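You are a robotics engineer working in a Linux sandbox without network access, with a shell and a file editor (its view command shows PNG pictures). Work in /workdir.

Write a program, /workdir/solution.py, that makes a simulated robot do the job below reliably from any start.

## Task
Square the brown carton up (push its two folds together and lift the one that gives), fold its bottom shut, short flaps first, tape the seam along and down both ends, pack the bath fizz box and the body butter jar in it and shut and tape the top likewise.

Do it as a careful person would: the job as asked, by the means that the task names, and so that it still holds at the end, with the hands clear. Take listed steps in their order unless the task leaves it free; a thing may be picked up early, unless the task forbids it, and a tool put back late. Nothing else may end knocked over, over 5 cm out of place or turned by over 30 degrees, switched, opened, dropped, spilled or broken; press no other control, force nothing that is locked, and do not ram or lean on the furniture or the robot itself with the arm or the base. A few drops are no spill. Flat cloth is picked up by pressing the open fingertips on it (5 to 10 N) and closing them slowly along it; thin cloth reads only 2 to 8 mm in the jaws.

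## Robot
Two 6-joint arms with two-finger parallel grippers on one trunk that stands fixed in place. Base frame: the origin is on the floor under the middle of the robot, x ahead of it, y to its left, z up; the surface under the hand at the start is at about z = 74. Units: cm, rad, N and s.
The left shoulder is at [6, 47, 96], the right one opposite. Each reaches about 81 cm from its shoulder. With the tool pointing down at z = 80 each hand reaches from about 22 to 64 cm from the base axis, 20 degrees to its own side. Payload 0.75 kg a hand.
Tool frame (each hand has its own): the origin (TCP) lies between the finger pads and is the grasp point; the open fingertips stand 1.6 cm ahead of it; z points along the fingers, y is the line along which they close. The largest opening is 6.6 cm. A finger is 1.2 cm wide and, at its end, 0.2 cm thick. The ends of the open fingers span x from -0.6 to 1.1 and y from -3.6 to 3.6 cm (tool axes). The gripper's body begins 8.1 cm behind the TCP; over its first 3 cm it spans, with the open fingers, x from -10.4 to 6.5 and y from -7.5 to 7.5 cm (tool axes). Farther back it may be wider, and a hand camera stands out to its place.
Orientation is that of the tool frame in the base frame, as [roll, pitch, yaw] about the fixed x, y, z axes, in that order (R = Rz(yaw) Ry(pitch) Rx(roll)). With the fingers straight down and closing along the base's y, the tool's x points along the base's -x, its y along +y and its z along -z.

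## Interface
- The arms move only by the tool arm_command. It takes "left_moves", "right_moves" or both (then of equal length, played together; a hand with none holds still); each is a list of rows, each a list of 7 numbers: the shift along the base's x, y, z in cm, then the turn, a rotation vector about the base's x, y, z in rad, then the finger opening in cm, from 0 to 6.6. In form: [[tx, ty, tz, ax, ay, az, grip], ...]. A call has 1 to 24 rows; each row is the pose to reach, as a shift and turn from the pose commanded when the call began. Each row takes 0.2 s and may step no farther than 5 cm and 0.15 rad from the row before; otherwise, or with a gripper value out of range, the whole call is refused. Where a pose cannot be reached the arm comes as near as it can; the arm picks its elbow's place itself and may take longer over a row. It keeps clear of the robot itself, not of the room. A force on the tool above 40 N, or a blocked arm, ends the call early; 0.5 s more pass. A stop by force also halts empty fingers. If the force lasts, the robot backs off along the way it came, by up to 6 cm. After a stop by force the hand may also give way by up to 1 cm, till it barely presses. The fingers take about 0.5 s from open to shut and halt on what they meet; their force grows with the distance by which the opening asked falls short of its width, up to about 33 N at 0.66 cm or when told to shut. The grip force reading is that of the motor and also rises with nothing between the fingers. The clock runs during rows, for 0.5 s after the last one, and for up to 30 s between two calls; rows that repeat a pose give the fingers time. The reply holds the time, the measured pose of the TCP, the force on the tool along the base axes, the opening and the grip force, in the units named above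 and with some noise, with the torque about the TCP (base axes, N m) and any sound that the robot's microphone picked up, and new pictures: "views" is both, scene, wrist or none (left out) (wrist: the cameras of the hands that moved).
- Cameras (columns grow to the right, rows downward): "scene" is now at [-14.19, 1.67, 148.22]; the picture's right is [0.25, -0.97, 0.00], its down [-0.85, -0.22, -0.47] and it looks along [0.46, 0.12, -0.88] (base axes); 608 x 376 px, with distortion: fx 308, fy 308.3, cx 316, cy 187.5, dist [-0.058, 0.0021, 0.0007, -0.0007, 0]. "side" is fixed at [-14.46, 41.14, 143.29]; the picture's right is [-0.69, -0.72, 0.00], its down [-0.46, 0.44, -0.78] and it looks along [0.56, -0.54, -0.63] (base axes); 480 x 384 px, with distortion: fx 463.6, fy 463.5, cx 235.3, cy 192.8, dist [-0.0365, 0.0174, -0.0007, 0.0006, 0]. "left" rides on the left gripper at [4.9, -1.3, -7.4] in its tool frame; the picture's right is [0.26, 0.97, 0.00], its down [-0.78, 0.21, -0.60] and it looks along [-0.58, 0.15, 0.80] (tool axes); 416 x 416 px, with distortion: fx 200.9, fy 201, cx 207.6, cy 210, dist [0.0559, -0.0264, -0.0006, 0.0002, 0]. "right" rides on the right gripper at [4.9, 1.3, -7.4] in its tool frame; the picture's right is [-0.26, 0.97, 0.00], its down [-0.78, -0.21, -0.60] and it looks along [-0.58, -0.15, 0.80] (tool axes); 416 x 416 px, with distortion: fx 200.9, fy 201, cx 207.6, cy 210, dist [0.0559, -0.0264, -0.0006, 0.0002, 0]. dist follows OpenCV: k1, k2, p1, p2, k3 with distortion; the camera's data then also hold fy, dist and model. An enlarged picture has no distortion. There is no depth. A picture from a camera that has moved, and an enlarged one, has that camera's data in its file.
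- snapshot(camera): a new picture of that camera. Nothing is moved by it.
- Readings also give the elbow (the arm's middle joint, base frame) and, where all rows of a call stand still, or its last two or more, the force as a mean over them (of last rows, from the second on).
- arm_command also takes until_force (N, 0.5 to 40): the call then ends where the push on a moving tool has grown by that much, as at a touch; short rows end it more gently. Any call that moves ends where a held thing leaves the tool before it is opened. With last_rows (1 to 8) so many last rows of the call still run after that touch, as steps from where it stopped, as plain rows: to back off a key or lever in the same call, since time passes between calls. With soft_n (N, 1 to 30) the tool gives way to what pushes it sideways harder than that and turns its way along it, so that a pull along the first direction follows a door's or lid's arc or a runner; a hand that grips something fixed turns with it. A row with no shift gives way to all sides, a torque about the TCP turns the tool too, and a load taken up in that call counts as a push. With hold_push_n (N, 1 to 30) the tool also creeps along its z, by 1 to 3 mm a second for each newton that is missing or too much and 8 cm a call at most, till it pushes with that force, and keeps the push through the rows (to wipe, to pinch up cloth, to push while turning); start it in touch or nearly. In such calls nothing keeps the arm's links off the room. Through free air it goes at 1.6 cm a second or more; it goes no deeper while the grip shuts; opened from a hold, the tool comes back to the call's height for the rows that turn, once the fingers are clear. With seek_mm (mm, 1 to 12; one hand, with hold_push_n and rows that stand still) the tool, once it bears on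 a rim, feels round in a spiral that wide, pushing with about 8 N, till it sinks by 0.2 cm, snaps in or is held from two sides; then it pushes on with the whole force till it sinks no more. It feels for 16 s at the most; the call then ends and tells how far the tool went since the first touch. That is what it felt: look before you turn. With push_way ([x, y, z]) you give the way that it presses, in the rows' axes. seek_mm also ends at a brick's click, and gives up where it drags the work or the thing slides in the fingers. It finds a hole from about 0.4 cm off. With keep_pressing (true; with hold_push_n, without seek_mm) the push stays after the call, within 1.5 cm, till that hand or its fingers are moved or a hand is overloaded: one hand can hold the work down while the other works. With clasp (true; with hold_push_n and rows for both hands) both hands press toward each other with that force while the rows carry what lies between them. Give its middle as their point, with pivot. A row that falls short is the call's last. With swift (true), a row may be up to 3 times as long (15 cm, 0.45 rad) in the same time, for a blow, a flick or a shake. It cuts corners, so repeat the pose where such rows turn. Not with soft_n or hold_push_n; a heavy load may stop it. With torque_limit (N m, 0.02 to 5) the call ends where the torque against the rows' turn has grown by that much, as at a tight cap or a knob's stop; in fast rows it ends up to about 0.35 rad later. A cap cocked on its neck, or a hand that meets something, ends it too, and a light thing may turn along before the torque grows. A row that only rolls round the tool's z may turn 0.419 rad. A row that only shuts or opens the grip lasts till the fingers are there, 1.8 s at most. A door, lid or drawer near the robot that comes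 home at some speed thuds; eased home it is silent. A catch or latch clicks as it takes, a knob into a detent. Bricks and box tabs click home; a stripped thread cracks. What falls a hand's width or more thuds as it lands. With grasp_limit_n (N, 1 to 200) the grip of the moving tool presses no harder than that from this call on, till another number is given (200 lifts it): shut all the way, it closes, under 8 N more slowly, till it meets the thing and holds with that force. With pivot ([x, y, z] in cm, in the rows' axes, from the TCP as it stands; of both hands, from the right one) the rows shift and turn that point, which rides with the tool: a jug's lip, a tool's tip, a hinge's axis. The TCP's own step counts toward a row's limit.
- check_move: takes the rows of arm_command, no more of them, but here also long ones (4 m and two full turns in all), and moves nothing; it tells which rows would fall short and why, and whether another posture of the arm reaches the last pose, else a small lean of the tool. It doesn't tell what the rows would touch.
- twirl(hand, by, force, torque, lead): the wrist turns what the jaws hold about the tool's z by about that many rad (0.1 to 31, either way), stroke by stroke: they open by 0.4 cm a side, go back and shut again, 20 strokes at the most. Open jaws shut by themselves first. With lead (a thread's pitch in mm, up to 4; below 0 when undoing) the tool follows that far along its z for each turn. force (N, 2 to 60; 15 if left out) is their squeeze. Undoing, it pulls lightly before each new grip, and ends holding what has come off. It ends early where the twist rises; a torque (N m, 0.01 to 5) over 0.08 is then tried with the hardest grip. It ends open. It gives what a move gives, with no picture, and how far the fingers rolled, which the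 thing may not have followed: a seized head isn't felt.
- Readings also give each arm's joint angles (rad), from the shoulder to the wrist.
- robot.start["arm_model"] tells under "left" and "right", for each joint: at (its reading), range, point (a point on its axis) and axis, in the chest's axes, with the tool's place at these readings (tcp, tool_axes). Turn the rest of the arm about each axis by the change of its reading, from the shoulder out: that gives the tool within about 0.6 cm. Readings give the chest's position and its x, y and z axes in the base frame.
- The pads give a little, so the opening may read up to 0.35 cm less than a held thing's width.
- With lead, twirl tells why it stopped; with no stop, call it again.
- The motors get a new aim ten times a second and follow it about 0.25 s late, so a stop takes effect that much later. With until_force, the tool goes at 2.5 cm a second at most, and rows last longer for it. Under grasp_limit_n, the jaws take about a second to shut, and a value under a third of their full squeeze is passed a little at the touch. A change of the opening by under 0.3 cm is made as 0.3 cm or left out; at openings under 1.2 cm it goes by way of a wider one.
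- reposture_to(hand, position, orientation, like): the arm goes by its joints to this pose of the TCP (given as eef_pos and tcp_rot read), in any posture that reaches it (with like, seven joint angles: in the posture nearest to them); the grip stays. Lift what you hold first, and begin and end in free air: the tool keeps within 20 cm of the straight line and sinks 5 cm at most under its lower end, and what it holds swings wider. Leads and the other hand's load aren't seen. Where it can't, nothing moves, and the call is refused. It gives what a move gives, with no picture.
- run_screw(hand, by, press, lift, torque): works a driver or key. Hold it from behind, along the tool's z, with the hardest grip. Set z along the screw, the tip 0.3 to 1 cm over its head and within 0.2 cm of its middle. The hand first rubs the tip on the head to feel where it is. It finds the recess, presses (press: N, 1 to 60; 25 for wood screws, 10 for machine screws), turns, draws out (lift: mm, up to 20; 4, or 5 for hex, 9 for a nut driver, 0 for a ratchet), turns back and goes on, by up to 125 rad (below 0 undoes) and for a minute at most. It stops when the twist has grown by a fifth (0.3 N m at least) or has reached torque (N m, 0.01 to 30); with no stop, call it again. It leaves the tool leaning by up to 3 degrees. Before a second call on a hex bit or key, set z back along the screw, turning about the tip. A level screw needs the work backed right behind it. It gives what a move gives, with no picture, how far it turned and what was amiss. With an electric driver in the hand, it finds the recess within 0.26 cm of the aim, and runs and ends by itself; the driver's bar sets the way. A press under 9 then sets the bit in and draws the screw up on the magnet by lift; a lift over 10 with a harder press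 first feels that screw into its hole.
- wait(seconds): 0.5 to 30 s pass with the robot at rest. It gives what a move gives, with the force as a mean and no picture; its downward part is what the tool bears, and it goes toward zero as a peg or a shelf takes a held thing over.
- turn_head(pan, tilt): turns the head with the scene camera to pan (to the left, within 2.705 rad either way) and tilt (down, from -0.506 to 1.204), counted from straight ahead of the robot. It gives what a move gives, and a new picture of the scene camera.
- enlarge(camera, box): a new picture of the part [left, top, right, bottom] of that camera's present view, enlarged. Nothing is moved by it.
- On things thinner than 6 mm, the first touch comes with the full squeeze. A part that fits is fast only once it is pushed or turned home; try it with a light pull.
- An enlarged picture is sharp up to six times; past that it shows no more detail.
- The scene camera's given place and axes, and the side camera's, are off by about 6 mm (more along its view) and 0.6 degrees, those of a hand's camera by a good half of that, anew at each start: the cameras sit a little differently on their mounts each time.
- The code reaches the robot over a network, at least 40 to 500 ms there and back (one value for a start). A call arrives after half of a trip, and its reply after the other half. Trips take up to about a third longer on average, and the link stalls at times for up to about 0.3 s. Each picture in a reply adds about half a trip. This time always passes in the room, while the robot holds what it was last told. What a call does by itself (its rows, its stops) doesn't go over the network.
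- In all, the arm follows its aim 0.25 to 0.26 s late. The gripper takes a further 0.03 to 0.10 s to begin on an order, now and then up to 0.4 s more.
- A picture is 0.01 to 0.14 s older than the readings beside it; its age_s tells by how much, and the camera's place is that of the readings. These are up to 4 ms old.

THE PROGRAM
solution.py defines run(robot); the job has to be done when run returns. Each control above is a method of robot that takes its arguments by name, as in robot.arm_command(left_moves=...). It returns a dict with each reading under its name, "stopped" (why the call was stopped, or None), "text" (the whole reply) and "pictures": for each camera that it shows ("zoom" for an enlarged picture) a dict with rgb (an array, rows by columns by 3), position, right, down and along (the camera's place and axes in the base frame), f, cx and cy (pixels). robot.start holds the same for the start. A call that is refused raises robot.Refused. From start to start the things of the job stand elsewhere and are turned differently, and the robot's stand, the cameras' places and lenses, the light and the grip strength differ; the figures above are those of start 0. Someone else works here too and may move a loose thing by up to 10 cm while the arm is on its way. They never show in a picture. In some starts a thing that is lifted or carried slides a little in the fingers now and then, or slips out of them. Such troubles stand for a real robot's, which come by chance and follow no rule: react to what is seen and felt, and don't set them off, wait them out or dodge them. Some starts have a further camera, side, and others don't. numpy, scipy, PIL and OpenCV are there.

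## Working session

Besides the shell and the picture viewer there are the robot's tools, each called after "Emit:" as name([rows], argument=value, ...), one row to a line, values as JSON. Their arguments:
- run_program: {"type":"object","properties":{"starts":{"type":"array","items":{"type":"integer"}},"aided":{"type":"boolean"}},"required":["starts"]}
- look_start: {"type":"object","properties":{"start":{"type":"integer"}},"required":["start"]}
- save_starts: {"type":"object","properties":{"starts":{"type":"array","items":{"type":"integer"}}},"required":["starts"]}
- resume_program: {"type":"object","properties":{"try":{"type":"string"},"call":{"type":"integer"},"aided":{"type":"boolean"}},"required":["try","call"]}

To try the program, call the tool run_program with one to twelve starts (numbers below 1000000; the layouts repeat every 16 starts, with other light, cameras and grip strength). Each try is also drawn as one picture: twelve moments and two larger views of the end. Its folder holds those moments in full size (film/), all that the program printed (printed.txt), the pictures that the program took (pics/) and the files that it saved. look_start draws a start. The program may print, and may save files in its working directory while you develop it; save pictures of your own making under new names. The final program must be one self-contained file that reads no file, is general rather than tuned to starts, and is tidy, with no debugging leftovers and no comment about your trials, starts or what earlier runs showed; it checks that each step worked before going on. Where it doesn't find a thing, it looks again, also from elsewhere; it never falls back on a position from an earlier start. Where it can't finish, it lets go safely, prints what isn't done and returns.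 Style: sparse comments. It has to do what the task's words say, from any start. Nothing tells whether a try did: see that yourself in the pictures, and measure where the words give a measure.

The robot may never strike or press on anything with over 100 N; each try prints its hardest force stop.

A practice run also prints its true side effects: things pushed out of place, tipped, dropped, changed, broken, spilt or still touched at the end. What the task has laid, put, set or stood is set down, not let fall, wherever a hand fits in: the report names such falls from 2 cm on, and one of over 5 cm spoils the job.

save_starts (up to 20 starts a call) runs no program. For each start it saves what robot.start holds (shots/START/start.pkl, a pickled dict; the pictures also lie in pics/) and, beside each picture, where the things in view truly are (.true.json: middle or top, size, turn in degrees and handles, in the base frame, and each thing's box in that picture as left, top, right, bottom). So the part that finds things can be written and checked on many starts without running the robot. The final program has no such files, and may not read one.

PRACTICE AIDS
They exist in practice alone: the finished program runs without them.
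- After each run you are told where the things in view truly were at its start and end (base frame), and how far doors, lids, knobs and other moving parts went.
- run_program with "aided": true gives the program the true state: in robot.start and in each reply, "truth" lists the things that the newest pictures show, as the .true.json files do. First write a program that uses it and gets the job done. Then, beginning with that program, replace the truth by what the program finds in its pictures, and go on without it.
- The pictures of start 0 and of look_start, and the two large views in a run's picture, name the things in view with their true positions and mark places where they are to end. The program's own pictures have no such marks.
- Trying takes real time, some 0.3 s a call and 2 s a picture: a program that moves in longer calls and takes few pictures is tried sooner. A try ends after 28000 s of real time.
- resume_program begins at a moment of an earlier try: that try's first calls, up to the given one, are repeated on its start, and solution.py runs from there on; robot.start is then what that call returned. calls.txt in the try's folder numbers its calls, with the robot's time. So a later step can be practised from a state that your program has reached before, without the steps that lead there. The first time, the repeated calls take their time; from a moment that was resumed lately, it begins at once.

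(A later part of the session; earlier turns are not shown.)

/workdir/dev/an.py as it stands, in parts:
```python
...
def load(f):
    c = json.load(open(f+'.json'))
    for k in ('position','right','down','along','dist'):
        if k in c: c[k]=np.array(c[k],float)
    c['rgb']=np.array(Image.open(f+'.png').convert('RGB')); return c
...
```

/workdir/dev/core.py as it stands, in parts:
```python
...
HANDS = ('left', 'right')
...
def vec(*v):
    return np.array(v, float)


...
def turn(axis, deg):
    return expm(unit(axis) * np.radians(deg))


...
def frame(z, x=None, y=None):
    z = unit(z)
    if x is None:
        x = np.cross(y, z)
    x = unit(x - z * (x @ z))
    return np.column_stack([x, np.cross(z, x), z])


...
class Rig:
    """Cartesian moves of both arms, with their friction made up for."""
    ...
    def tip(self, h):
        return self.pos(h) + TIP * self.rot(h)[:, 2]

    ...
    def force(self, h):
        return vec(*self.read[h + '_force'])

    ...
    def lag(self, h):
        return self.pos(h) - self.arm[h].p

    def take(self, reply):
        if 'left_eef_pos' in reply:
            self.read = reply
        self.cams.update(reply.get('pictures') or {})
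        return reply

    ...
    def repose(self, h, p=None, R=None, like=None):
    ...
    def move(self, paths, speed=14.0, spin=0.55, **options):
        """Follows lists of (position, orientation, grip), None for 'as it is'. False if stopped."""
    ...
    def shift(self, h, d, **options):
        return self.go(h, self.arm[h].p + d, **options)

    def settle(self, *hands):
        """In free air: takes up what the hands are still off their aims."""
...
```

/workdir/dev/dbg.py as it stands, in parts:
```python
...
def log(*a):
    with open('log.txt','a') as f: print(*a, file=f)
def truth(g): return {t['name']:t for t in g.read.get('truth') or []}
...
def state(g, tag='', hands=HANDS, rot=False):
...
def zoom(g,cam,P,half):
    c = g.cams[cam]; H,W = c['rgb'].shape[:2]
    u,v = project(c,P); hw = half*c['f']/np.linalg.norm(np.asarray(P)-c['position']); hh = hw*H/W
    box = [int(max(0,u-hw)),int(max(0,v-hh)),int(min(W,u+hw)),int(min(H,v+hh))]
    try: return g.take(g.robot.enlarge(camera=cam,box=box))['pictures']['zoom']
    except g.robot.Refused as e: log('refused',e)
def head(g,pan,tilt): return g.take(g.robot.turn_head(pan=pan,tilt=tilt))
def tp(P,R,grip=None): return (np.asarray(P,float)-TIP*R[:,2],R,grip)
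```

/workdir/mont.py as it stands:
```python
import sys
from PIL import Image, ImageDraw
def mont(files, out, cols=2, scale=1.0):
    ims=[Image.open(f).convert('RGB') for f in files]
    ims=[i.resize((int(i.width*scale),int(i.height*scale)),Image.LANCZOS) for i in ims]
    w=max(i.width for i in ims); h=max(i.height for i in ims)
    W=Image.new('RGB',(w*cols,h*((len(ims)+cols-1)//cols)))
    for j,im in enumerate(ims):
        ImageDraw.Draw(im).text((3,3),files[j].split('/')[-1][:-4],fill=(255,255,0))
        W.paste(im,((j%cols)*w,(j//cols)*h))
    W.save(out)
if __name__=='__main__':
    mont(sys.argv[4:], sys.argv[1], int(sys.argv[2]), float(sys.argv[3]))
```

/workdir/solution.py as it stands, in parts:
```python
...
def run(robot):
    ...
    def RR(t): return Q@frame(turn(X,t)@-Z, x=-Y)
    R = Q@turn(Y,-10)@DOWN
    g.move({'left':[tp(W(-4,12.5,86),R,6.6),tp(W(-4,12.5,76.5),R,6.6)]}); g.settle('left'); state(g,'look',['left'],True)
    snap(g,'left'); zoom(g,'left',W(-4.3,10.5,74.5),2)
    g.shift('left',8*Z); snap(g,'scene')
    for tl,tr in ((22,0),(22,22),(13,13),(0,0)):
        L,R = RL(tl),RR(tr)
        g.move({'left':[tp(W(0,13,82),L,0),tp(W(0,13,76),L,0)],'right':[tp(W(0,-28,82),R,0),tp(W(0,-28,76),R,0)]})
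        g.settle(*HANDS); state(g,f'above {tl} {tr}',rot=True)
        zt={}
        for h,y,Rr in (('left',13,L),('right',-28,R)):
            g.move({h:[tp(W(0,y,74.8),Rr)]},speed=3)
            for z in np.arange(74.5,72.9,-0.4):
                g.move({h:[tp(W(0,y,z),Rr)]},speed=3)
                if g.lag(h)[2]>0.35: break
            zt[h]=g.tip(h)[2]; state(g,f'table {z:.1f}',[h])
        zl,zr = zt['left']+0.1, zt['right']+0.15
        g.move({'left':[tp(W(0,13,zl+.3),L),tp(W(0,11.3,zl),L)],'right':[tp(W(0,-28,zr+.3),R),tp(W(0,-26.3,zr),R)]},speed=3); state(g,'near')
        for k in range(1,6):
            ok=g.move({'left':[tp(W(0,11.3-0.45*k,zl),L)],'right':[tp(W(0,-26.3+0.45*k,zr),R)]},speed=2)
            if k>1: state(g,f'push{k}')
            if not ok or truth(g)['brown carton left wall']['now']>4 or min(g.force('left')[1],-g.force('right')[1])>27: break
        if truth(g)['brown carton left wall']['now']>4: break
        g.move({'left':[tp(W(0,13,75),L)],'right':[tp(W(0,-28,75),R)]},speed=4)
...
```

View /workdir/start0/pics/000_scene.png

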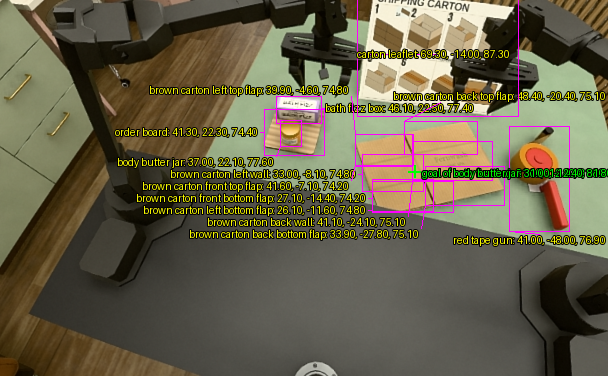

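```bash
cd /workdir && python3 -c "
import json
d=json.load(open('shots/12/pics/000_scene.true.json')) if __import__('os').path.exists('shots/12/pics/000_scene.true.json') else None
import glob
print(glob.glob('shots/12/**',recursive=True))
for t in (d if isinstance(d,list) else d.get('things',d)): print(t)
"; cat runs/009_start12/log.txt | tail -50; ls runs/009_start12 runs/009_start12/*/ | head -60
```

```text
['shots/12/', 'shots/12/start.pkl', 'shots/12/pics', 'shots/12/pics/000_scene.png', 'shots/12/pics/000_left.json', 'shots/12/pics/000_left.png', 'shots/12/pics/000_side.true.json', 'shots/12/pics/000_scene.json', 'shots/12/pics/000_scene.true.json', 'shots/12/pics/000_right.true.json', 'shots/12/pics/000_right.png', 'shots/12/pics/000_left.true.json', 'shots/12/pics/000_side.json', 'shots/12/pics/000_right.json', 'shots/12/pics/000_side.png']
{'name': 'brown carton', 'centre': [34.7, -2.0, 74.2], 'size': [21.0, 8.6, 0.4], 'yaw': -87.0, 'tilt': 0, 'foot_top_z': [74.0, 74.3]}
{'name': 'bath fizz box', 'centre': [46.5, 24.6, 77.4], 'size': [12.5, 4.8, 5.0], 'yaw': -86.0, 'tilt': 0, 'foot_top_z': [74.9, 79.9], 'box': [300, 160, 345, 191]}
{'name': 'brown carton inside', 'top': [31.0, -2.2, 81.8], 'size': [19.8, 13.8], 'yaw': -87.0}
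{'name': 'body butter jar', 'centre': [37.4, 24.4, 77.6], 'size': [5.7, 5.7, 5.4], 'yaw': -89.0, 'tilt': 0, 'foot_top_z': [74.9, 80.3], 'box': [302, 184, 322, 210]}
{'name': 'order board', 'centre': [41.7, 24.5, 74.4], 'size': [15.0, 17.0, 0.9], 'yaw': -89.0, 'tilt': 0, 'foot_top_z': [74.0, 74.9], 'box': [284, 175, 348, 222]}
{'name': 'brown carton left bottom flap', 'centre': [26.9, 0.6, 74.8], 'handles': [[24.0, -1.9, 74.9]], 'moves': 'turns', 'axis': [0.05, -1.0, 0.03], 'pivot': [30.7, 0.8, 74.8], 'now': 0.0, 'shut_open': [90.0, 0.0], 'box': [352, 241, 414, 284]}
{'name': 'brown carton front bottom flap', 'centre': [26.6, -2.4, 74.2], 'handles': [[23.5, 0.8, 74.2]], 'moves': 'turns', 'axis': [-0.05, 1.0, 0.0], 'pivot': [30.4, -2.2, 74.2], 'now': 0.0, 'shut_open': [90.0, 0.0], 'box': [352, 259, 434, 294]}
{'name': 'brown carton left wall', 'centre': [34.6, 1.0, 74.8], 'moves': 'turns', 'axis': [-1.0, -0.05, 0.0], 'pivot': [35.0, -6.4, 74.9], 'now': 2.0, 'shut_open': [90.0, 0.0], 'box': [358, 217, 418, 257]}
{'name': 'brown carton back bottom flap', 'centre': [27.4, -17.4, 75.1], 'handles': [[24.6, -20.9, 75.1]], 'moves': 'turns', 'axis': [0.05, -1.0, 0.0], 'pivot': [31.2, -17.2, 75.1], 'now': 0.0, 'shut_open': [90.0, 0.0], 'box': [411, 257, 499, 312]}
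{'name': 'brown carton back wall', 'centre': [35.6, -16.9, 75.1], 'moves': 'turns', 'axis': [-1.0, -0.05, 0.0], 'pivot': [36.1, -27.4, 74.9], 'now': 178.0, 'shut_open': [90.0, 0.0], 'box': [414, 229, 500, 282]}
{'name': 'brown carton left top flap', 'centre': [42.3, 1.5, 74.8], 'handles': [[45.3, 1.6, 74.8]], 'moves': 'turns', 'axis': [-0.05, 1.0, -0.03], 'pivot': [38.5, 1.3, 74.8], 'now': 0.0, 'shut_open': [90.0, 0.0], 'box': [366, 197, 420, 231]}
{'name': 'brown carton front top flap', 'centre': [42.9, -1.5, 74.2], 'handles': [[45.8, -1.4, 74.2]], 'moves': 'turns', 'axis': [0.05, -1.0, 0.0], 'pivot': [39.1, -1.7, 74.2], 'now': 0.0, 'shut_open': [90.0, 0.0], 'box': [417, 210, 422, 231]}
{'name': 'brown carton back top flap', 'centre': [43.7, -16.5, 75.1], 'handles': [[46.6, -16.3, 75.1]], 'moves': 'turns', 'axis': [-0.05, 1.0, 0.0], 'pivot': [39.9, -16.7, 75.1], 'now': 0.0, 'shut_open': [90.0, 0.0], 'box': [420, 208, 496, 251]}
look t=8 C=34.7,-2.0,74.2 y-87 t0 lw=2 | l 30.2,10.2,76.5 e=0.1,-0.1,0.0 F=-6,10,2 re=-0.1,0.5,0.2 o=6.59 
above 22 0 t=16 C=34.7,-2.0,74.2 y-87 t0 lw=2 | l 33.9,10.8,76.0 e=-0.1,-0.2,-0.0 F=2,0,2 re=0.0,-0.2,-0.2 o=0.0 | r 36.1,-30.1,75.7 e=-0.0,-0.1,-0.3 F=8,4,-3 re=-0.3,-0.1,0.3 o=0.0 
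table 73.7 t=20 C=34.7,-2.0,74.2 y-87 t0 lw=2 | l 33.8,10.6,74.4 e=-0.2,-0.4,0.7 F=-15,19,22 
table 73.3 t=25 C=34.7,-2.0,74.2 y-87 t0 lw=2 | r 36.1,-30.1,73.9 e=-0.1,-0.1,0.6 F=-8,-4,24 
near t=27 C=34.7,-2.0,74.2 y-87 t0 lw=2 | l 33.9,9.1,74.5 e=-0.2,-0.2,-0.0 F=-8,9,4 | r 36.1,-28.3,74.0 e=-0.0,-0.1,-0.0 F=-10,-6,3 
push2 t=30 C=34.8,-1.8,74.2 y-87 t0 lw=2 | l 34.1,8.5,74.4 e=-0.1,0.1,-0.1 F=-9,15,8 | r 36.1,-27.9,74.0 e=0.1,-0.5,-0.1 F=-8,-11,3 
push3 t=31 C=34.9,-1.8,74.2 y-87 t0 lw=2 | l 34.2,8.5,74.4 e=0.0,0.5,-0.1 F=-12,23,12 | r 36.2,-28.0,74.0 e=0.2,-1.0,-0.1 F=-10,-19,7 
push4 t=32 C=34.9,-1.8,74.2 y-87 t0 lw=2 | l 34.2,8.5,74.4 e=0.0,0.9,-0.1 F=-15,30,16 | r 36.2,-28.0,73.9 e=0.2,-1.5,-0.1 F=-10,-24,11 
push5 t=33 C=34.9,-1.9,74.2 y-87 t0 lw=2 | l 34.5,8.5,74.4 e=0.0,0.0,0.0 F=5,-4,0 | r 36.2,-28.1,74.0 e=0.0,0.0,0.0 F=-0,-1,4  STOP
above 22 22 t=38 C=34.9,-1.9,74.2 y-87 t0 lw=2 | l 34.4,10.8,76.1 e=0.3,-0.2,0.1 F=-8,8,4 re=-0.1,-0.3,-0.0 o=0.0 | r 36.4,-29.9,76.0 e=0.3,0.1,0.0 F=-10,-3,3 re=-0.2,0.1,-0.2 o=0.0 
table 74.1 t=41 C=34.9,-1.9,74.2 y-87 t0 lw=2 | l 34.5,10.7,74.5 e=0.5,-0.3,0.4 F=-6,6,5 
table 73.7 t=45 C=34.9,-1.9,74.2 y-87 t0 lw=2 | r 36.6,-29.7,74.3 e=0.5,0.3,0.6 F=-12,-9,18 
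near t=47 C=34.9,-1.9,74.2 y-87 t0 lw=2 | l 34.4,9.0,74.9 e=0.3,-0.3,0.3 F=-8,8,4 | r 36.7,-28.0,74.7 e=0.6,0.3,0.3 F=-8,-4,5 
push2 t=49 C=34.9,-1.8,74.2 y-87 t0 lw=2 | l 34.4,8.3,74.8 e=0.2,-0.1,0.2 F=-9,11,5 | r 36.5,-27.2,74.7 e=0.4,0.2,0.2 F=-8,-6,5 
push3 t=50 C=34.9,-1.8,74.2 y-87 t0 lw=2 | l 34.5,8.1,74.8 e=0.3,0.2,0.2 F=-9,16,9 | r 36.6,-27.2,74.7 e=0.6,-0.2,0.2 F=-8,-9,6 
push4 t=51 C=35.0,-1.8,74.2 y-87 t0 lw=2 | l 34.6,8.1,74.8 e=0.4,0.6,0.2 F=-14,25,15 | r 36.9,-27.2,74.6 e=0.9,-0.7,0.2 F=-8,-16,9 
push5 t=53 C=35.0,-1.9,74.2 y-87 t0 lw=2 | l 34.7,8.1,74.8 e=0.0,0.0,0.0 F=2,-1,4 | r 37.0,-27.3,74.6 e=0.0,0.0,0.0 F=2,-2,3  STOP
above 13 13 t=58 C=35.1,-1.9,74.2 y-87 t0 lw=2 | l 34.0,10.9,76.0 e=0.0,-0.1,0.0 F=4,-3,1 re=-0.2,0.1,-0.1 o=0.0 | r 36.3,-30.1,76.1 e=0.1,-0.1,0.1 F=10,5,-6 re=-0.2,-0.4,-0.2 o=0.0 
table 73.7 t=62 C=35.1,-1.9,74.2 y-87 t0 lw=2 | l 33.9,11.0,74.3 e=-0.1,0.1,0.6 F=-6,9,19 
table 73.7 t=66 C=35.1,-1.9,74.2 y-87 t0 lw=2 | r 36.2,-30.3,74.1 e=0.0,-0.3,0.4 F=-2,-1,10 
near t=68 C=35.1,-1.9,74.2 y-87 t0 lw=2 | l 34.0,9.2,74.4 e=-0.1,-0.1,0.0 F=-8,10,4 | r 36.4,-28.7,74.5 e=0.3,-0.5,0.2 F=-7,-4,5 
push2 t=70 C=35.0,-2.1,74.2 y-87 t0 lw=2 | l 34.1,8.4,74.4 e=-0.0,-0.0,0.1 F=-8,11,4 | r 36.4,-27.8,74.4 e=0.4,-0.4,0.1 F=-8,-5,4 
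push3 t=71 C=35.1,-2.1,74.2 y-87 t0 lw=2 | l 34.2,8.3,74.4 e=0.0,0.3,0.0 F=-10,16,5 | r 36.4,-27.7,74.4 e=0.3,-0.8,0.1 F=-10,-12,4 
push4 t=72 C=35.4,-2.1,74.2 y-86 t0 lw=2 | l 34.4,8.2,74.4 e=0.2,0.7,-0.0 F=-13,22,10 | r 36.3,-27.8,74.3 e=0.3,-1.3,0.0 F=-9,-20,6 
push5 t=74 C=35.5,-2.1,74.2 y-86 t0 lw=2 | l 34.4,8.2,74.4 e=0.2,1.1,-0.0 F=-16,29,15 | r 36.4,-27.8,74.2 e=0.4,-1.7,-0.1 F=-11,-23,8 
above 0 0 t=78 C=35.3,-2.1,74.2 y-87 t0 lw=2 | l 34.0,11.0,75.9 e=-0.0,0.0,-0.1 F=-2,2,3 re=-0.2,0.4,0.3 o=0.0 | r 36.3,-29.8,75.9 e=0.1,0.1,-0.1 F=-8,-5,4 re=0.3,-0.0,-0.1 o=0.0 
table 73.7 t=83 C=35.3,-2.1,74.2 y-87 t0 lw=2 | l 34.0,11.0,74.1 e=-0.0,0.0,0.4 F=-1,0,12 
table 73.3 t=88 C=35.3,-2.1,74.2 y-87 t0 lw=2 | r 36.4,-29.7,74.0 e=0.2,0.3,0.7 F=-8,-5,27 
near t=89 C=35.3,-2.1,74.2 y-87 t0 lw=2 | l 34.1,9.2,74.1 e=0.0,-0.0,-0.1 F=-9,13,6 | r 36.1,-28.2,74.1 e=0.1,0.0,-0.1 F=-9,-7,3 
push2 t=92 C=35.4,-1.8,74.2 y-87 t0 lw=2 | l 34.2,8.8,74.1 e=0.1,0.4,-0.1 F=-12,20,8 | r 36.2,-28.0,74.0 e=0.2,-0.6,-0.1 F=-11,-15,9 
push3 t=93 C=35.4,-1.8,74.2 y-87 t0 lw=2 | l 34.3,8.8,74.1 e=0.1,0.8,-0.1 F=-14,28,14 | r 36.2,-28.0,74.0 e=0.2,-1.0,-0.1 F=-10,-19,11 
push4 t=94 C=35.4,-1.8,74.2 y-87 t0 lw=2 | l 34.3,8.8,74.1 e=0.0,0.0,0.0 F=5,-7,6 | r 36.2,-28.0,74.0 e=0.0,0.0,0.0 F=4,2,1  STOP
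runs/009_start12:
calls.txt
film
film.png
log.txt
pics
printed.txt
solution.py
truth.jsonl

runs/009_start12/film/:
00_0s.png
01_8s.png
02_11s.png
03_21s.png
04_33s.png
05_44s.png
06_49s.png
07_60s.png
08_70s.png
09_81s.png
10_86s.png
11_96s.png

runs/009_start12/pics/:
000_left.json
000_left.png
000_right.json
000_right.png
000_scene.json
000_scene.png
000_side.json
000_side.png
003_scene.json
003_scene.png
006_left.json
006_left.png
008_zoom.json
008_zoom.png
010_scene.json
010_scene.png
094_zoom.json
094_zoom.png
```

```bash
cd /workdir && cat > dev/e5.py <<'EOF'
import re, time
def which():
    m = re.search(r'start(\d+)', os.getcwd()); log('cwd', os.getcwd(), time.time(), sorted(os.listdir('.'))[:10])
    return int(m.group(1)) if m else -1
def run(robot):
    g = Rig(robot); s = which()
    for h in HANDS: g.repose(h)
    head(g,0.0,0.85)
    def RL(t): return Q@frame(turn(X,-t)@-Z, x=Y)
    def RR(t): return Q@frame(turn(X,t)@-Z, x=-Y)
    wall = lambda: truth(g)['brown carton left wall']['now']
    plans = {12:[(22,22,[(0.0,0.5,'right'),(0.0,0.7,'right'),(0.0,0.3,'right'),(0.15,0.5,'right')])],
             28:[(22,0,[(0.0,0.1,'right'),(0.15,0.1,'right'),(0.0,0.1,'left')]),(13,13,[(0.0,0.1,'right')])]}
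    for tl,tr,trials in plans.get(s,plans[12]):
        c = vec(*truth(g)['brown carton']['centre']); yaw=truth(g)['brown carton']['yaw']
        Q = turn(Z,yaw+90); W = lambda *v: vec(c[0],c[1],0)+Q@vec(*v)
        L,R = RL(tl),RR(tr)
        g.move({'left':[tp(W(0,13,82),L,0),tp(W(0,13,76),L,0)],'right':[tp(W(0,-28,82),R,0),tp(W(0,-28,76),R,0)]})
        g.settle(*HANDS); state(g,f'above {tl} {tr}',rot=True)
        zt={}
        for h,y,Rr in (('left',13,L),('right',-28,R)):
            g.move({h:[tp(W(0,y,74.8),Rr)]},speed=3)
            for z in np.arange(74.5,72.9,-0.4):
                g.move({h:[tp(W(0,y,z),Rr)]},speed=3)
                if g.lag(h)[2]>0.45: break
            zt[h]=g.tip(h)[2]; state(g,f'table {z:.1f}',[h])
        for dl,dr,lifter in trials:
            c = vec(*truth(g)['brown carton']['centre'])
            zl,zr = zt['left']+dl+0.05, zt['right']+dr+0.05
            g.move({'left':[tp(W(0,12.5,zl+.5),L),tp(W(0,11.3,zl),L)],'right':[tp(W(0,-27.5,zr+.5),R),tp(W(0,-26.3,zr),R)]},speed=3); state(g,f'near {dl} {dr} {lifter}')
            for k in range(2,7):
                yl,yr = 11.3-0.4*k, -26.3+0.4*k
                ok=g.move({'left':[tp(W(0,yl,zl),L)],'right':[tp(W(0,yr,zr),R)]},speed=2)
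                if not ok or g.force('left')[1]-g.force('right')[1]>36: break
            state(g,f'push{k}')
            for up in (0.6,1.2,2.2,3.2):
                if lifter=='right': ok=g.move({'right':[tp(W(0,yr+up*up/40,zr+up),R)]},speed=2)
                else: ok=g.move({'left':[tp(W(0,yl-up*up/50,zl+up),L)]},speed=2)
                if up>1: state(g,f' up{up}')
                if not ok: break
            zoom(g,'scene',W(0,-7,76),24)
            if wall()>4:
                log('OPENED')
                if lifter=='right':
                    for th in (20,30,45,60,70):
                        t=np.radians(th)
                        g.move({'left':[tp(W(0,yl+0.8,zl),L)],'right':[tp(W(0,yr-0.8+15*(1-np.cos(t)),zr-0.5+15*np.sin(t)),R)]},speed=4); state(g,f' arc{th}')
                    zoom(g,'scene',W(0,-7,76),24)
                    g.shift('right',vec(0,-8,6),speed=4); state(g,'released'); zoom(g,'scene',W(0,-7,76),24)
                    g.take(robot.wait(seconds=5)); state(g,'waited')
                log(time.time()); return
            g.move({'left':[tp(W(0,yl+0.5,zl),L),tp(W(0,13,zl+0.3),L)],'right':[tp(W(0,yr-0.5,zr),R),tp(W(0,-28,zr+0.3),R)]},speed=4)
    log(time.time())
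EOF
cat dev/core.py dev/dbg.py dev/e5.py > solution.py
```

```text
(no output)
```

Emit:
run_program(starts=[12,28], aided=true)

```text
start 12: the program ran to its end; ended at 47 s after 32 calls; force stops 0; side effects: none; picture: runs/010_start12/film.png
truly, at the start (base frame, cm): brown carton middle [34.7, -2.0, 74.2], turned -87.0 degrees; bath fizz box middle [46.5, 24.6, 77.4], turned -86.0 degrees; brown carton inside top [31.0, -2.2, 81.8], turned -87.0 degrees; body butter jar middle [37.4, 24.4, 77.6], turned -89.0 degrees; order board middle [41.7, 24.5, 74.4], turned -89.0 degrees; brown carton left bottom flap middle [26.9, 0.6, 74.8], turned to 0.0 degrees (shut 90.0, open 0.0); brown carton front bottom flap middle [26.6, -2.4, 74.2], turned to 0.0 degrees (shut 90.0, open 0.0); brown carton left wall middle [34.6, 1.0, 74.8], turned to 2.0 degrees (shut 90.0, open 0.0); brown carton back bottom flap middle [27.4, -17.4, 75.1], turned to 0.0 degrees (shut 90.0, open 0.0); brown carton back wall middle [35.6, -16.9, 75.1], turned to 178.0 degrees (shut 90.0, open 0.0); brown carton left top flap middle [42.3, 1.5, 74.8], turned to 0.0 degrees (shut 90.0, open 0.0); brown carton front top flap middle [42.9, -1.5, 74.2], turned to 0.0 degrees (shut 90.0, open 0.0); brown carton back top flap middle [43.7, -16.5, 75.1], turned to 0.0 degrees (shut 90.0, open 0.0)
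truly, at the end (base frame, cm): brown carton middle [35.0, -2.6, 74.2], turned -88.0 degrees; bath fizz box middle [46.5, 24.6, 77.4], turned -86.0 degrees; brown carton inside top [31.3, -2.8, 81.8], turned -88.0 degrees; body butter jar middle [37.4, 24.4, 77.6], turned -89.0 degrees; brown carton left wall middle [34.9, 0.8, 76.9], turned to 17.8 degrees (shut 90.0, open 0.0); brown carton left bottom flap middle [27.2, 0.5, 76.9], turned to -0.0 degrees (shut 90.0, open 0.0); brown carton left top flap middle [42.6, 1.0, 76.9], turned to 0.0 degrees (shut 90.0, open 0.0); brown carton front bottom flap middle [26.9, -2.9, 74.2], turned to 0.2 degrees (shut 90.0, open 0.0); brown carton front top flap middle [43.1, -2.4, 74.2], turned to 0.1 degrees (shut 90.0, open 0.0); order board middle [41.7, 24.5, 74.4], turned -89.0 degrees; brown carton back wall middle [35.5, -16.9, 79.2], turned to 162.2 degrees (shut 90.0, open 0.0); brown carton right wall middle [35.6, -20.3, 76.5], turned to 17.8 degrees (shut 90.0, open 0.0); brown carton back bottom flap middle [27.4, -17.2, 79.2], turned to 0.0 degrees (shut 90.0, open 0.0); brown carton back top flap middle [43.6, -16.6, 79.2], turned to 0.0 degrees (shut 90.0, open 0.0); brown carton right bottom flap middle [27.9, -20.6, 76.5], turned to -0.1 degrees (shut 90.0, open 0.0); brown carton right top flap middle [43.4, -20.1, 76.5], turned to -0.1 degrees (shut 90.0, open 0.0)
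truly, parts that move: brown carton left bottom flap turns from 90 (shut) to 0 (open) degrees: 0 at the start, 0 to 0 on the way, -0 at the end; brown carton front bottom flap turns from 90 (shut) to 0 (open) degrees: 0 at the start, 0 to 0.2 on the way, 0.2 at the end; brown carton left wall turns from 90 (shut) to 0 (open) degrees: 2 at the start, 2 to 69.5 on the way, 17.8 at the end; brown carton back bottom flap turns from 90 (shut) to 0 (open) degrees: 0 at the start, 0 to 0 on the way, 0 at the end; brown carton back wall turns from 90 (shut) to 0 (open) degrees: 178 at the start, 110.5 to 178 on the way, 162.2 at the end; brown carton left top flap turns from 90 (shut) to 0 (open) degrees: 0 at the start, 0 to 0 on the way, 0 at the end; brown carton front top flap turns from 90 (shut) to 0 (open) degrees: 0 at the start, 0 to 0.1 on the way, 0.1 at the end; brown carton back top flap turns from 90 (shut) to 0 (open) degrees: 0 at the start, 0 to 0 on the way, 0 at the end

start 28: the program ran to its end; ended at 55 s after 41 calls; force stops 0; side effects: none; picture: runs/010_start28/film.png
truly, at the start (base frame, cm): brown carton middle [34.7, -2.0, 74.2], turned -87.0 degrees; bath fizz box middle [46.5, 24.6, 77.4], turned -86.0 degrees; brown carton inside top [31.0, -2.2, 81.8], turned -87.0 degrees; body butter jar middle [37.4, 24.4, 77.6], turned -89.0 degrees; brown carton back wall middle [35.6, -16.9, 75.1], turned to 178.0 degrees (shut 90.0, open 0.0); brown carton back bottom flap middle [27.4, -17.4, 75.1], turned to 0.0 degrees (shut 90.0, open 0.0); brown carton back top flap middle [43.7, -16.5, 75.1], turned to 0.0 degrees (shut 90.0, open 0.0); brown carton left wall middle [34.6, 1.0, 74.8], turned to 2.0 degrees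 (shut 90.0, open 0.0); brown carton front bottom flap middle [26.6, -2.4, 74.2], turned to 0.0 degrees (shut 90.0, open 0.0); brown carton left bottom flap middle [26.9, 0.6, 74.8], turned to 0.0 degrees (shut 90.0, open 0.0); brown carton front top flap middle [42.9, -1.5, 74.2], turned to 0.0 degrees (shut 90.0, open 0.0); brown carton left top flap middle [42.3, 1.5, 74.8], turned to 0.0 degrees (shut 90.0, open 0.0); order board middle [41.7, 24.5, 74.4], turned -89.0 degrees; red tape gun middle [41.0, -43.0, 76.9], turned 10.0 degrees; carton leaflet middle [73.2, -5.2, 87.3], turned -96.0 degrees
truly, at the end (base frame, cm): brown carton middle [35.0, -1.5, 74.2], turned -87.0 degrees; bath fizz box middle [46.5, 24.6, 77.4], turned -86.0 degrees; brown carton inside top [31.3, -1.7, 81.8], turned -87.0 degrees; body butter jar middle [37.4, 24.4, 77.6], turned -89.0 degrees; brown carton left wall middle [34.9, 1.5, 74.8], turned to 2.0 degrees (shut 90.0, open 0.0); brown carton left top flap middle [42.6, 1.9, 74.8], turned to 0.1 degrees (shut 90.0, open 0.0); brown carton left bottom flap middle [27.2, 1.2, 74.8], turned to 0.0 degrees (shut 90.0, open 0.0); brown carton front top flap middle [43.2, -1.1, 74.2], turned to 0.1 degrees (shut 90.0, open 0.0); brown carton front bottom flap middle [26.9, -1.9, 74.2], turned to 0.0 degrees (shut 90.0, open 0.0); order board middle [41.7, 24.5, 74.4], turned -89.0 degrees; brown carton right wall middle [35.8, -19.5, 74.4], turned to 2.0 degrees (shut 90.0, open 0.0); brown carton back wall middle [35.7, -16.5, 75.1], turned to 178.0 degrees (shut 90.0, open 0.0); brown carton right bottom flap middle [28.1, -19.8, 74.4], turned to -0.1 degrees (shut 90.0, open 0.0); brown carton right top flap middle [43.6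, -19.1, 74.4], turned to 0.1 degrees (shut 90.0, open 0.0); brown carton back bottom flap middle [27.6, -16.8, 75.1], turned to 0.1 degrees (shut 90.0, open 0.0); brown carton back top flap middle [43.8, -16.1, 75.1], turned to 0.1 degrees (shut 90.0, open 0.0)
truly, parts that move: brown carton back wall turns from 90 (shut) to 0 (open) degrees: 178 at the start, 166 to 178 on the way, 178 at the end; brown carton back bottom flap turns from 90 (shut) to 0 (open) degrees: 0 at the start, 0 to 0.1 on the way, 0.1 at the end; brown carton back top flap turns from 90 (shut) to 0 (open) degrees: 0 at the start, 0 to 0.1 on the way, 0.1 at the end; brown carton left wall turns from 90 (shut) to 0 (open) degrees: 2 at the start, 2 to 14 on the way, 2 at the end; brown carton front bottom flap turns from 90 (shut) to 0 (open) degrees: 0 at the start, 0 to 0 on the way, 0 at the end; brown carton left bottom flap turns from 90 (shut) to 0 (open) degrees: 0 at the start, 0 to 0 on the way, 0 at the end; brown carton front top flap turns from 90 (shut) to 0 (open) degrees: 0 at the start, 0 to 0.1 on the way, 0.1 at the end; brown carton left top flap turns from 90 (shut) to 0 (open) degrees: 0 at the start, 0 to 0.1 on the way, 0.1 at the end
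```

```bash
cd /workdir; for r in $(ls -d runs/* | tail -2); do echo $r; cat $r/log.txt; done
```

```text
runs/010_start12
cwd /workdir/runs/010_start12 1798942008.6994548 ['.link', 'pics', 'printed.txt', 'solution.py']
above 22 22 t=10 C=34.7,-2.0,74.2 y-87 t0 lw=2 | l 34.0,11.4,75.6 e=-0.0,0.4,-0.4 F=4,-6,-5 re=0.7,0.6,0.3 o=0.0 | r 36.2,-30.1,75.9 e=0.1,-0.1,-0.1 F=-9,-3,4 re=-0.2,0.2,-0.4 o=0.0 
table 73.7 t=14 C=34.7,-2.0,74.2 y-87 t0 lw=2 | l 34.4,11.1,74.4 e=0.4,0.1,0.7 F=-12,16,19 
table 73.7 t=18 C=34.7,-2.0,74.2 y-87 t0 lw=2 | r 36.6,-29.8,74.2 e=0.4,0.2,0.5 F=-12,-9,23 
near 0.0 0.5 right t=20 C=34.7,-2.0,74.2 y-87 t0 lw=2 | l 34.2,9.3,74.7 e=0.1,0.0,0.2 F=-8,9,4 | r 36.3,-28.1,74.8 e=0.2,0.2,-0.0 F=-8,-3,6 
push5 t=24 C=34.8,-1.9,74.2 y-87 t0 lw=2 | l 34.4,8.4,74.4 e=0.2,1.1,-0.1 F=-13,28,14 | r 36.6,-27.3,74.6 e=0.6,-1.0,-0.2 F=-10,-20,11 
 up1.2 t=26 C=34.8,-2.0,74.2 y-87 t0 lw=6 | l 34.5,8.3,74.4 e=0.3,1.0,-0.0 F=-13,25,12 | r 36.5,-27.3,75.6 e=0.5,-1.1,-0.4 F=2,-14,-10 
 up2.2 t=27 C=34.9,-2.0,74.2 y-87 t0 lw=10 | l 34.5,8.3,74.4 e=0.3,1.0,-0.0 F=-12,25,12 | r 36.7,-27.2,76.7 e=0.7,-1.0,-0.3 F=2,-16,-8 
 up3.2 t=29 C=34.8,-2.0,74.2 y-87 t0 lw=14 | l 34.5,8.3,74.4 e=0.3,1.0,-0.0 F=-12,23,12 | r 36.5,-27.0,77.6 e=0.6,-1.0,-0.3 F=-1,-15,-8 
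OPENED
 arc20 t=30 C=35.0,-1.8,74.5 y-87 t1 lw=16 | l 34.5,8.5,74.4 e=0.4,0.4,-0.1 F=9,-6,-7 | r 36.3,-26.7,79.1 e=0.3,-0.5,-0.3 F=-2,-6,-8 
 arc30 t=32 C=34.9,-1.8,74.3 y-87 t0 lw=30 | l 34.6,8.6,74.4 e=0.4,0.5,-0.0 F=8,-5,-6 | r 36.1,-25.4,81.7 e=0.2,-0.3,-0.0 F=-1,-5,-9 
 arc45 t=34 C=34.9,-1.9,74.2 y-87 t0 lw=47 | l 34.6,8.6,74.4 e=0.4,0.5,-0.0 F=8,-5,-6 | r 36.1,-22.9,84.9 e=0.3,-0.3,0.0 F=-1,-5,-8 
 arc60 t=36 C=34.9,-2.0,74.3 y-87 t0 lw=63 | l 34.6,8.6,74.4 e=0.4,0.5,-0.0 F=8,-6,-7 | r 35.8,-19.6,87.4 e=0.1,-0.0,0.2 F=1,-1,-6 
 arc70 t=37 C=35.0,-2.0,74.2 y-88 t0 lw=70 | l 34.7,8.7,74.5 e=0.5,0.6,0.0 F=7,-2,-6 | r 36.0,-18.0,88.1 e=0.5,-0.8,-0.3 F=-10,-17,-0 
released t=41 C=35.0,-2.6,74.2 y-88 t0 lw=18 | l 34.4,8.4,74.4 e=0.3,0.3,-0.0 F=7,-6,-7 | r 35.5,-25.3,94.3 e=0.0,-0.1,-0.1 F=10,5,-2 
waited t=47 C=35.0,-2.6,74.2 y-88 t0 lw=18 | l 34.4,8.4,74.5 e=0.3,0.3,-0.0 F=7,-6,-7 | r 35.5,-25.4,94.3 e=-0.0,-0.1,-0.1 F=8,4,-2 
1798942110.7361972
runs/010_start28
cwd /workdir/runs/010_start28 1798942008.6496844 ['.link', 'pics', 'printed.txt', 'solution.py']
above 22 0 t=8 C=34.7,-2.0,74.2 y-87 t0 lw=2 | l 34.2,11.0,76.0 e=0.2,0.0,-0.0 F=-8,7,3 re=0.4,0.1,0.1 o=0.0 | r 36.2,-29.8,75.9 e=0.1,0.1,-0.1 F=-9,-6,3 re=-0.1,0.1,0.3 o=0.0 
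table 73.7 t=12 C=34.7,-2.0,74.2 y-87 t0 lw=2 | l 34.6,10.8,74.4 e=0.5,-0.2,0.7 F=-10,14,18 
table 73.3 t=17 C=34.7,-2.0,74.2 y-87 t0 lw=2 | r 36.4,-29.6,73.9 e=0.2,0.4,0.6 F=-10,-6,24 
near 0.0 0.1 right t=19 C=34.7,-1.9,74.2 y-87 t0 lw=2 | l 34.1,9.2,74.5 e=-0.0,-0.1,0.0 F=-8,8,4 | r 36.4,-28.0,74.1 e=0.3,0.3,-0.0 F=-10,-6,4 
push3 t=21 C=34.9,-1.7,74.2 y-87 t0 lw=2 | l 34.3,8.6,74.4 e=0.2,0.5,-0.0 F=-11,22,12 | r 36.2,-27.8,74.0 e=0.2,-0.7,-0.1 F=-10,-18,6 
 up1.2 t=23 C=34.9,-1.8,74.5 y-88 t1 lw=2 | l 34.4,8.6,74.4 e=0.3,0.5,-0.1 F=-10,20,11 | r 36.2,-27.9,75.0 e=0.2,-0.8,-0.3 F=-2,-13,-8 
 up2.2 t=24 C=34.9,-1.8,74.8 y-87 t3 lw=2 | l 34.4,8.6,74.4 e=0.3,0.5,-0.1 F=-10,20,11 | r 36.2,-27.8,76.0 e=0.2,-0.9,-0.3 F=-1,-14,-9 
 up3.2 t=26 C=34.9,-1.7,75.1 y-87 t5 lw=2 | l 34.4,8.6,74.4 e=0.3,0.5,-0.1 F=-10,20,11 | r 36.2,-27.7,77.0 e=0.3,-0.9,-0.3 F=-2,-14,-8 
near 0.15 0.1 right t=30 C=34.8,-1.6,74.2 y-88 t0 lw=2 | l 34.1,9.5,74.5 e=-0.1,-0.1,-0.1 F=-7,8,5 | r 36.4,-27.7,74.1 e=0.2,0.2,-0.0 F=-8,-6,4 
push4 t=33 C=34.9,-1.3,74.2 y-88 t0 lw=2 | l 34.6,9.0,74.4 e=0.3,1.0,-0.2 F=-12,26,11 | r 36.2,-27.5,74.0 e=0.1,-1.1,-0.1 F=-10,-21,8 
 up1.2 t=35 C=35.0,-1.4,74.2 y-88 t0 lw=6 | l 34.6,8.9,74.4 e=0.3,0.9,-0.2 F=-11,22,11 | r 36.3,-27.5,75.0 e=0.3,-1.1,-0.3 F=4,-13,-8 
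 up2.2 t=36 C=35.0,-1.4,74.2 y-88 t0 lw=10 | l 34.6,8.9,74.4 e=0.3,0.9,-0.2 F=-12,23,12 | r 36.4,-27.4,76.0 e=0.3,-1.1,-0.3 F=-1,-14,-8 
 up3.2 t=38 C=35.0,-1.4,74.2 y-88 t0 lw=14 | l 34.6,8.9,74.4 e=0.3,0.9,-0.2 F=-10,23,10 | r 36.4,-27.2,77.0 e=0.3,-1.0,-0.3 F=-1,-14,-8 
OPENED
 arc20 t=39 C=35.0,-1.3,74.3 y-87 t1 lw=2 | l 34.5,9.1,74.5 e=0.3,0.3,-0.1 F=8,-8,-7 | r 36.3,-26.5,78.8 e=0.2,-0.2,0.0 F=-2,-2,-8 
 arc30 t=41 C=35.0,-1.5,74.2 y-87 t0 lw=2 | l 34.5,9.0,74.5 e=0.3,0.2,-0.1 F=8,-8,-7 | r 36.2,-25.0,81.3 e=0.1,0.1,0.2 F=-0,-1,-8 
 arc45 t=42 C=35.0,-1.5,74.2 y-87 t0 lw=2 | l 34.5,9.0,74.5 e=0.3,0.2,-0.1 F=9,-8,-7 | r 36.0,-22.7,84.4 e=0.0,0.1,0.2 F=-0,-0,-9 
 arc60 t=44 C=35.0,-1.5,74.2 y-87 t0 lw=2 | l 34.5,9.0,74.5 e=0.3,0.2,-0.1 F=9,-8,-7 | r 35.7,-19.7,86.5 e=-0.1,-0.1,-0.1 F=-9,-10,-1 
 arc70 t=46 C=35.0,-1.5,74.2 y-87 t0 lw=2 | l 34.5,9.0,74.5 e=0.3,0.2,-0.1 F=9,-9,-8 | r 35.5,-17.3,87.6 e=-0.1,0.1,-0.1 F=-9,-9,-1 
released t=49 C=35.0,-1.5,74.2 y-87 t0 lw=2 | l 34.5,9.0,74.5 e=0.3,0.2,-0.1 F=9,-8,-8 | r 35.6,-25.4,93.8 e=-0.0,-0.1,0.1 F=9,7,-2 
waited t=55 C=35.0,-1.5,74.2 y-87 t0 lw=2 | l 34.5,9.0,74.5 e=0.3,0.2,-0.1 F=8,-8,-6 | r 35.6,-25.4,93.8 e=-0.0,-0.1,0.1 F=8,7,-2 
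1798942126.5323565
```

```bash
cd /workdir && ls runs/002_start0/pics runs/003_start0/pics | grep png | tr '\n' ' '; python3 mont.py pics/m.png 3 1 runs/010_start12/pics/*zoom.png
```

```text
000_left.png 000_right.png 000_scene.png 000_side.png 001_left.png 001_right.png 001_scene.png 002_left.png 002_right.png 002_scene.png 003_scene.png 004_zoom.png 005_zoom.png 006_zoom.png 007_zoom.png 008_zoom.png 009_zoom.png 010_zoom.png 011_zoom.png 012_zoom.png 000_left.png 000_right.png 000_scene.png 000_side.png 001_scene.png 003_zoom.png 004_zoom.png 007_zoom.png 009_zoom.png 012_zoom.png 017_right.png 018_zoom.png 022_right.png 023_zoom.png 028_right.png 029_zoom.png 035_right.png 036_zoom.png 041_right.png 042_zoom.png 
```

View /workdir/pics/m.png

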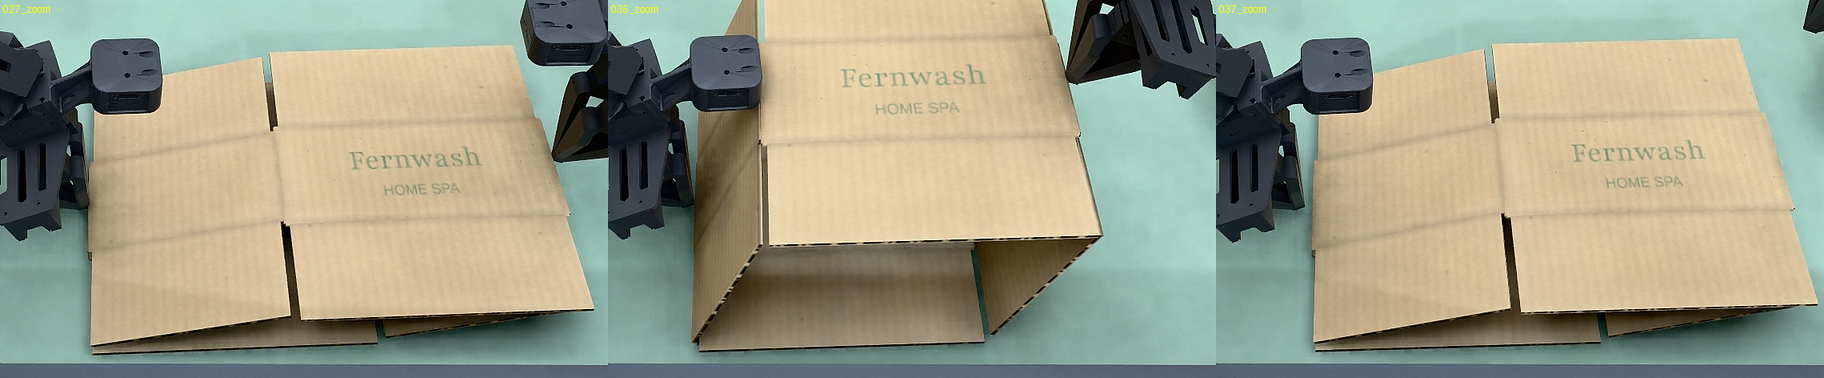

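```bash
cd /workdir && python3 mont.py pics/m.png 3 1 runs/002_start0/pics/00[4-9]_zoom.png runs/002_start0/pics/01*_zoom.png runs/003_start0/pics/00*zoom.png
```

```text
(no output)
```

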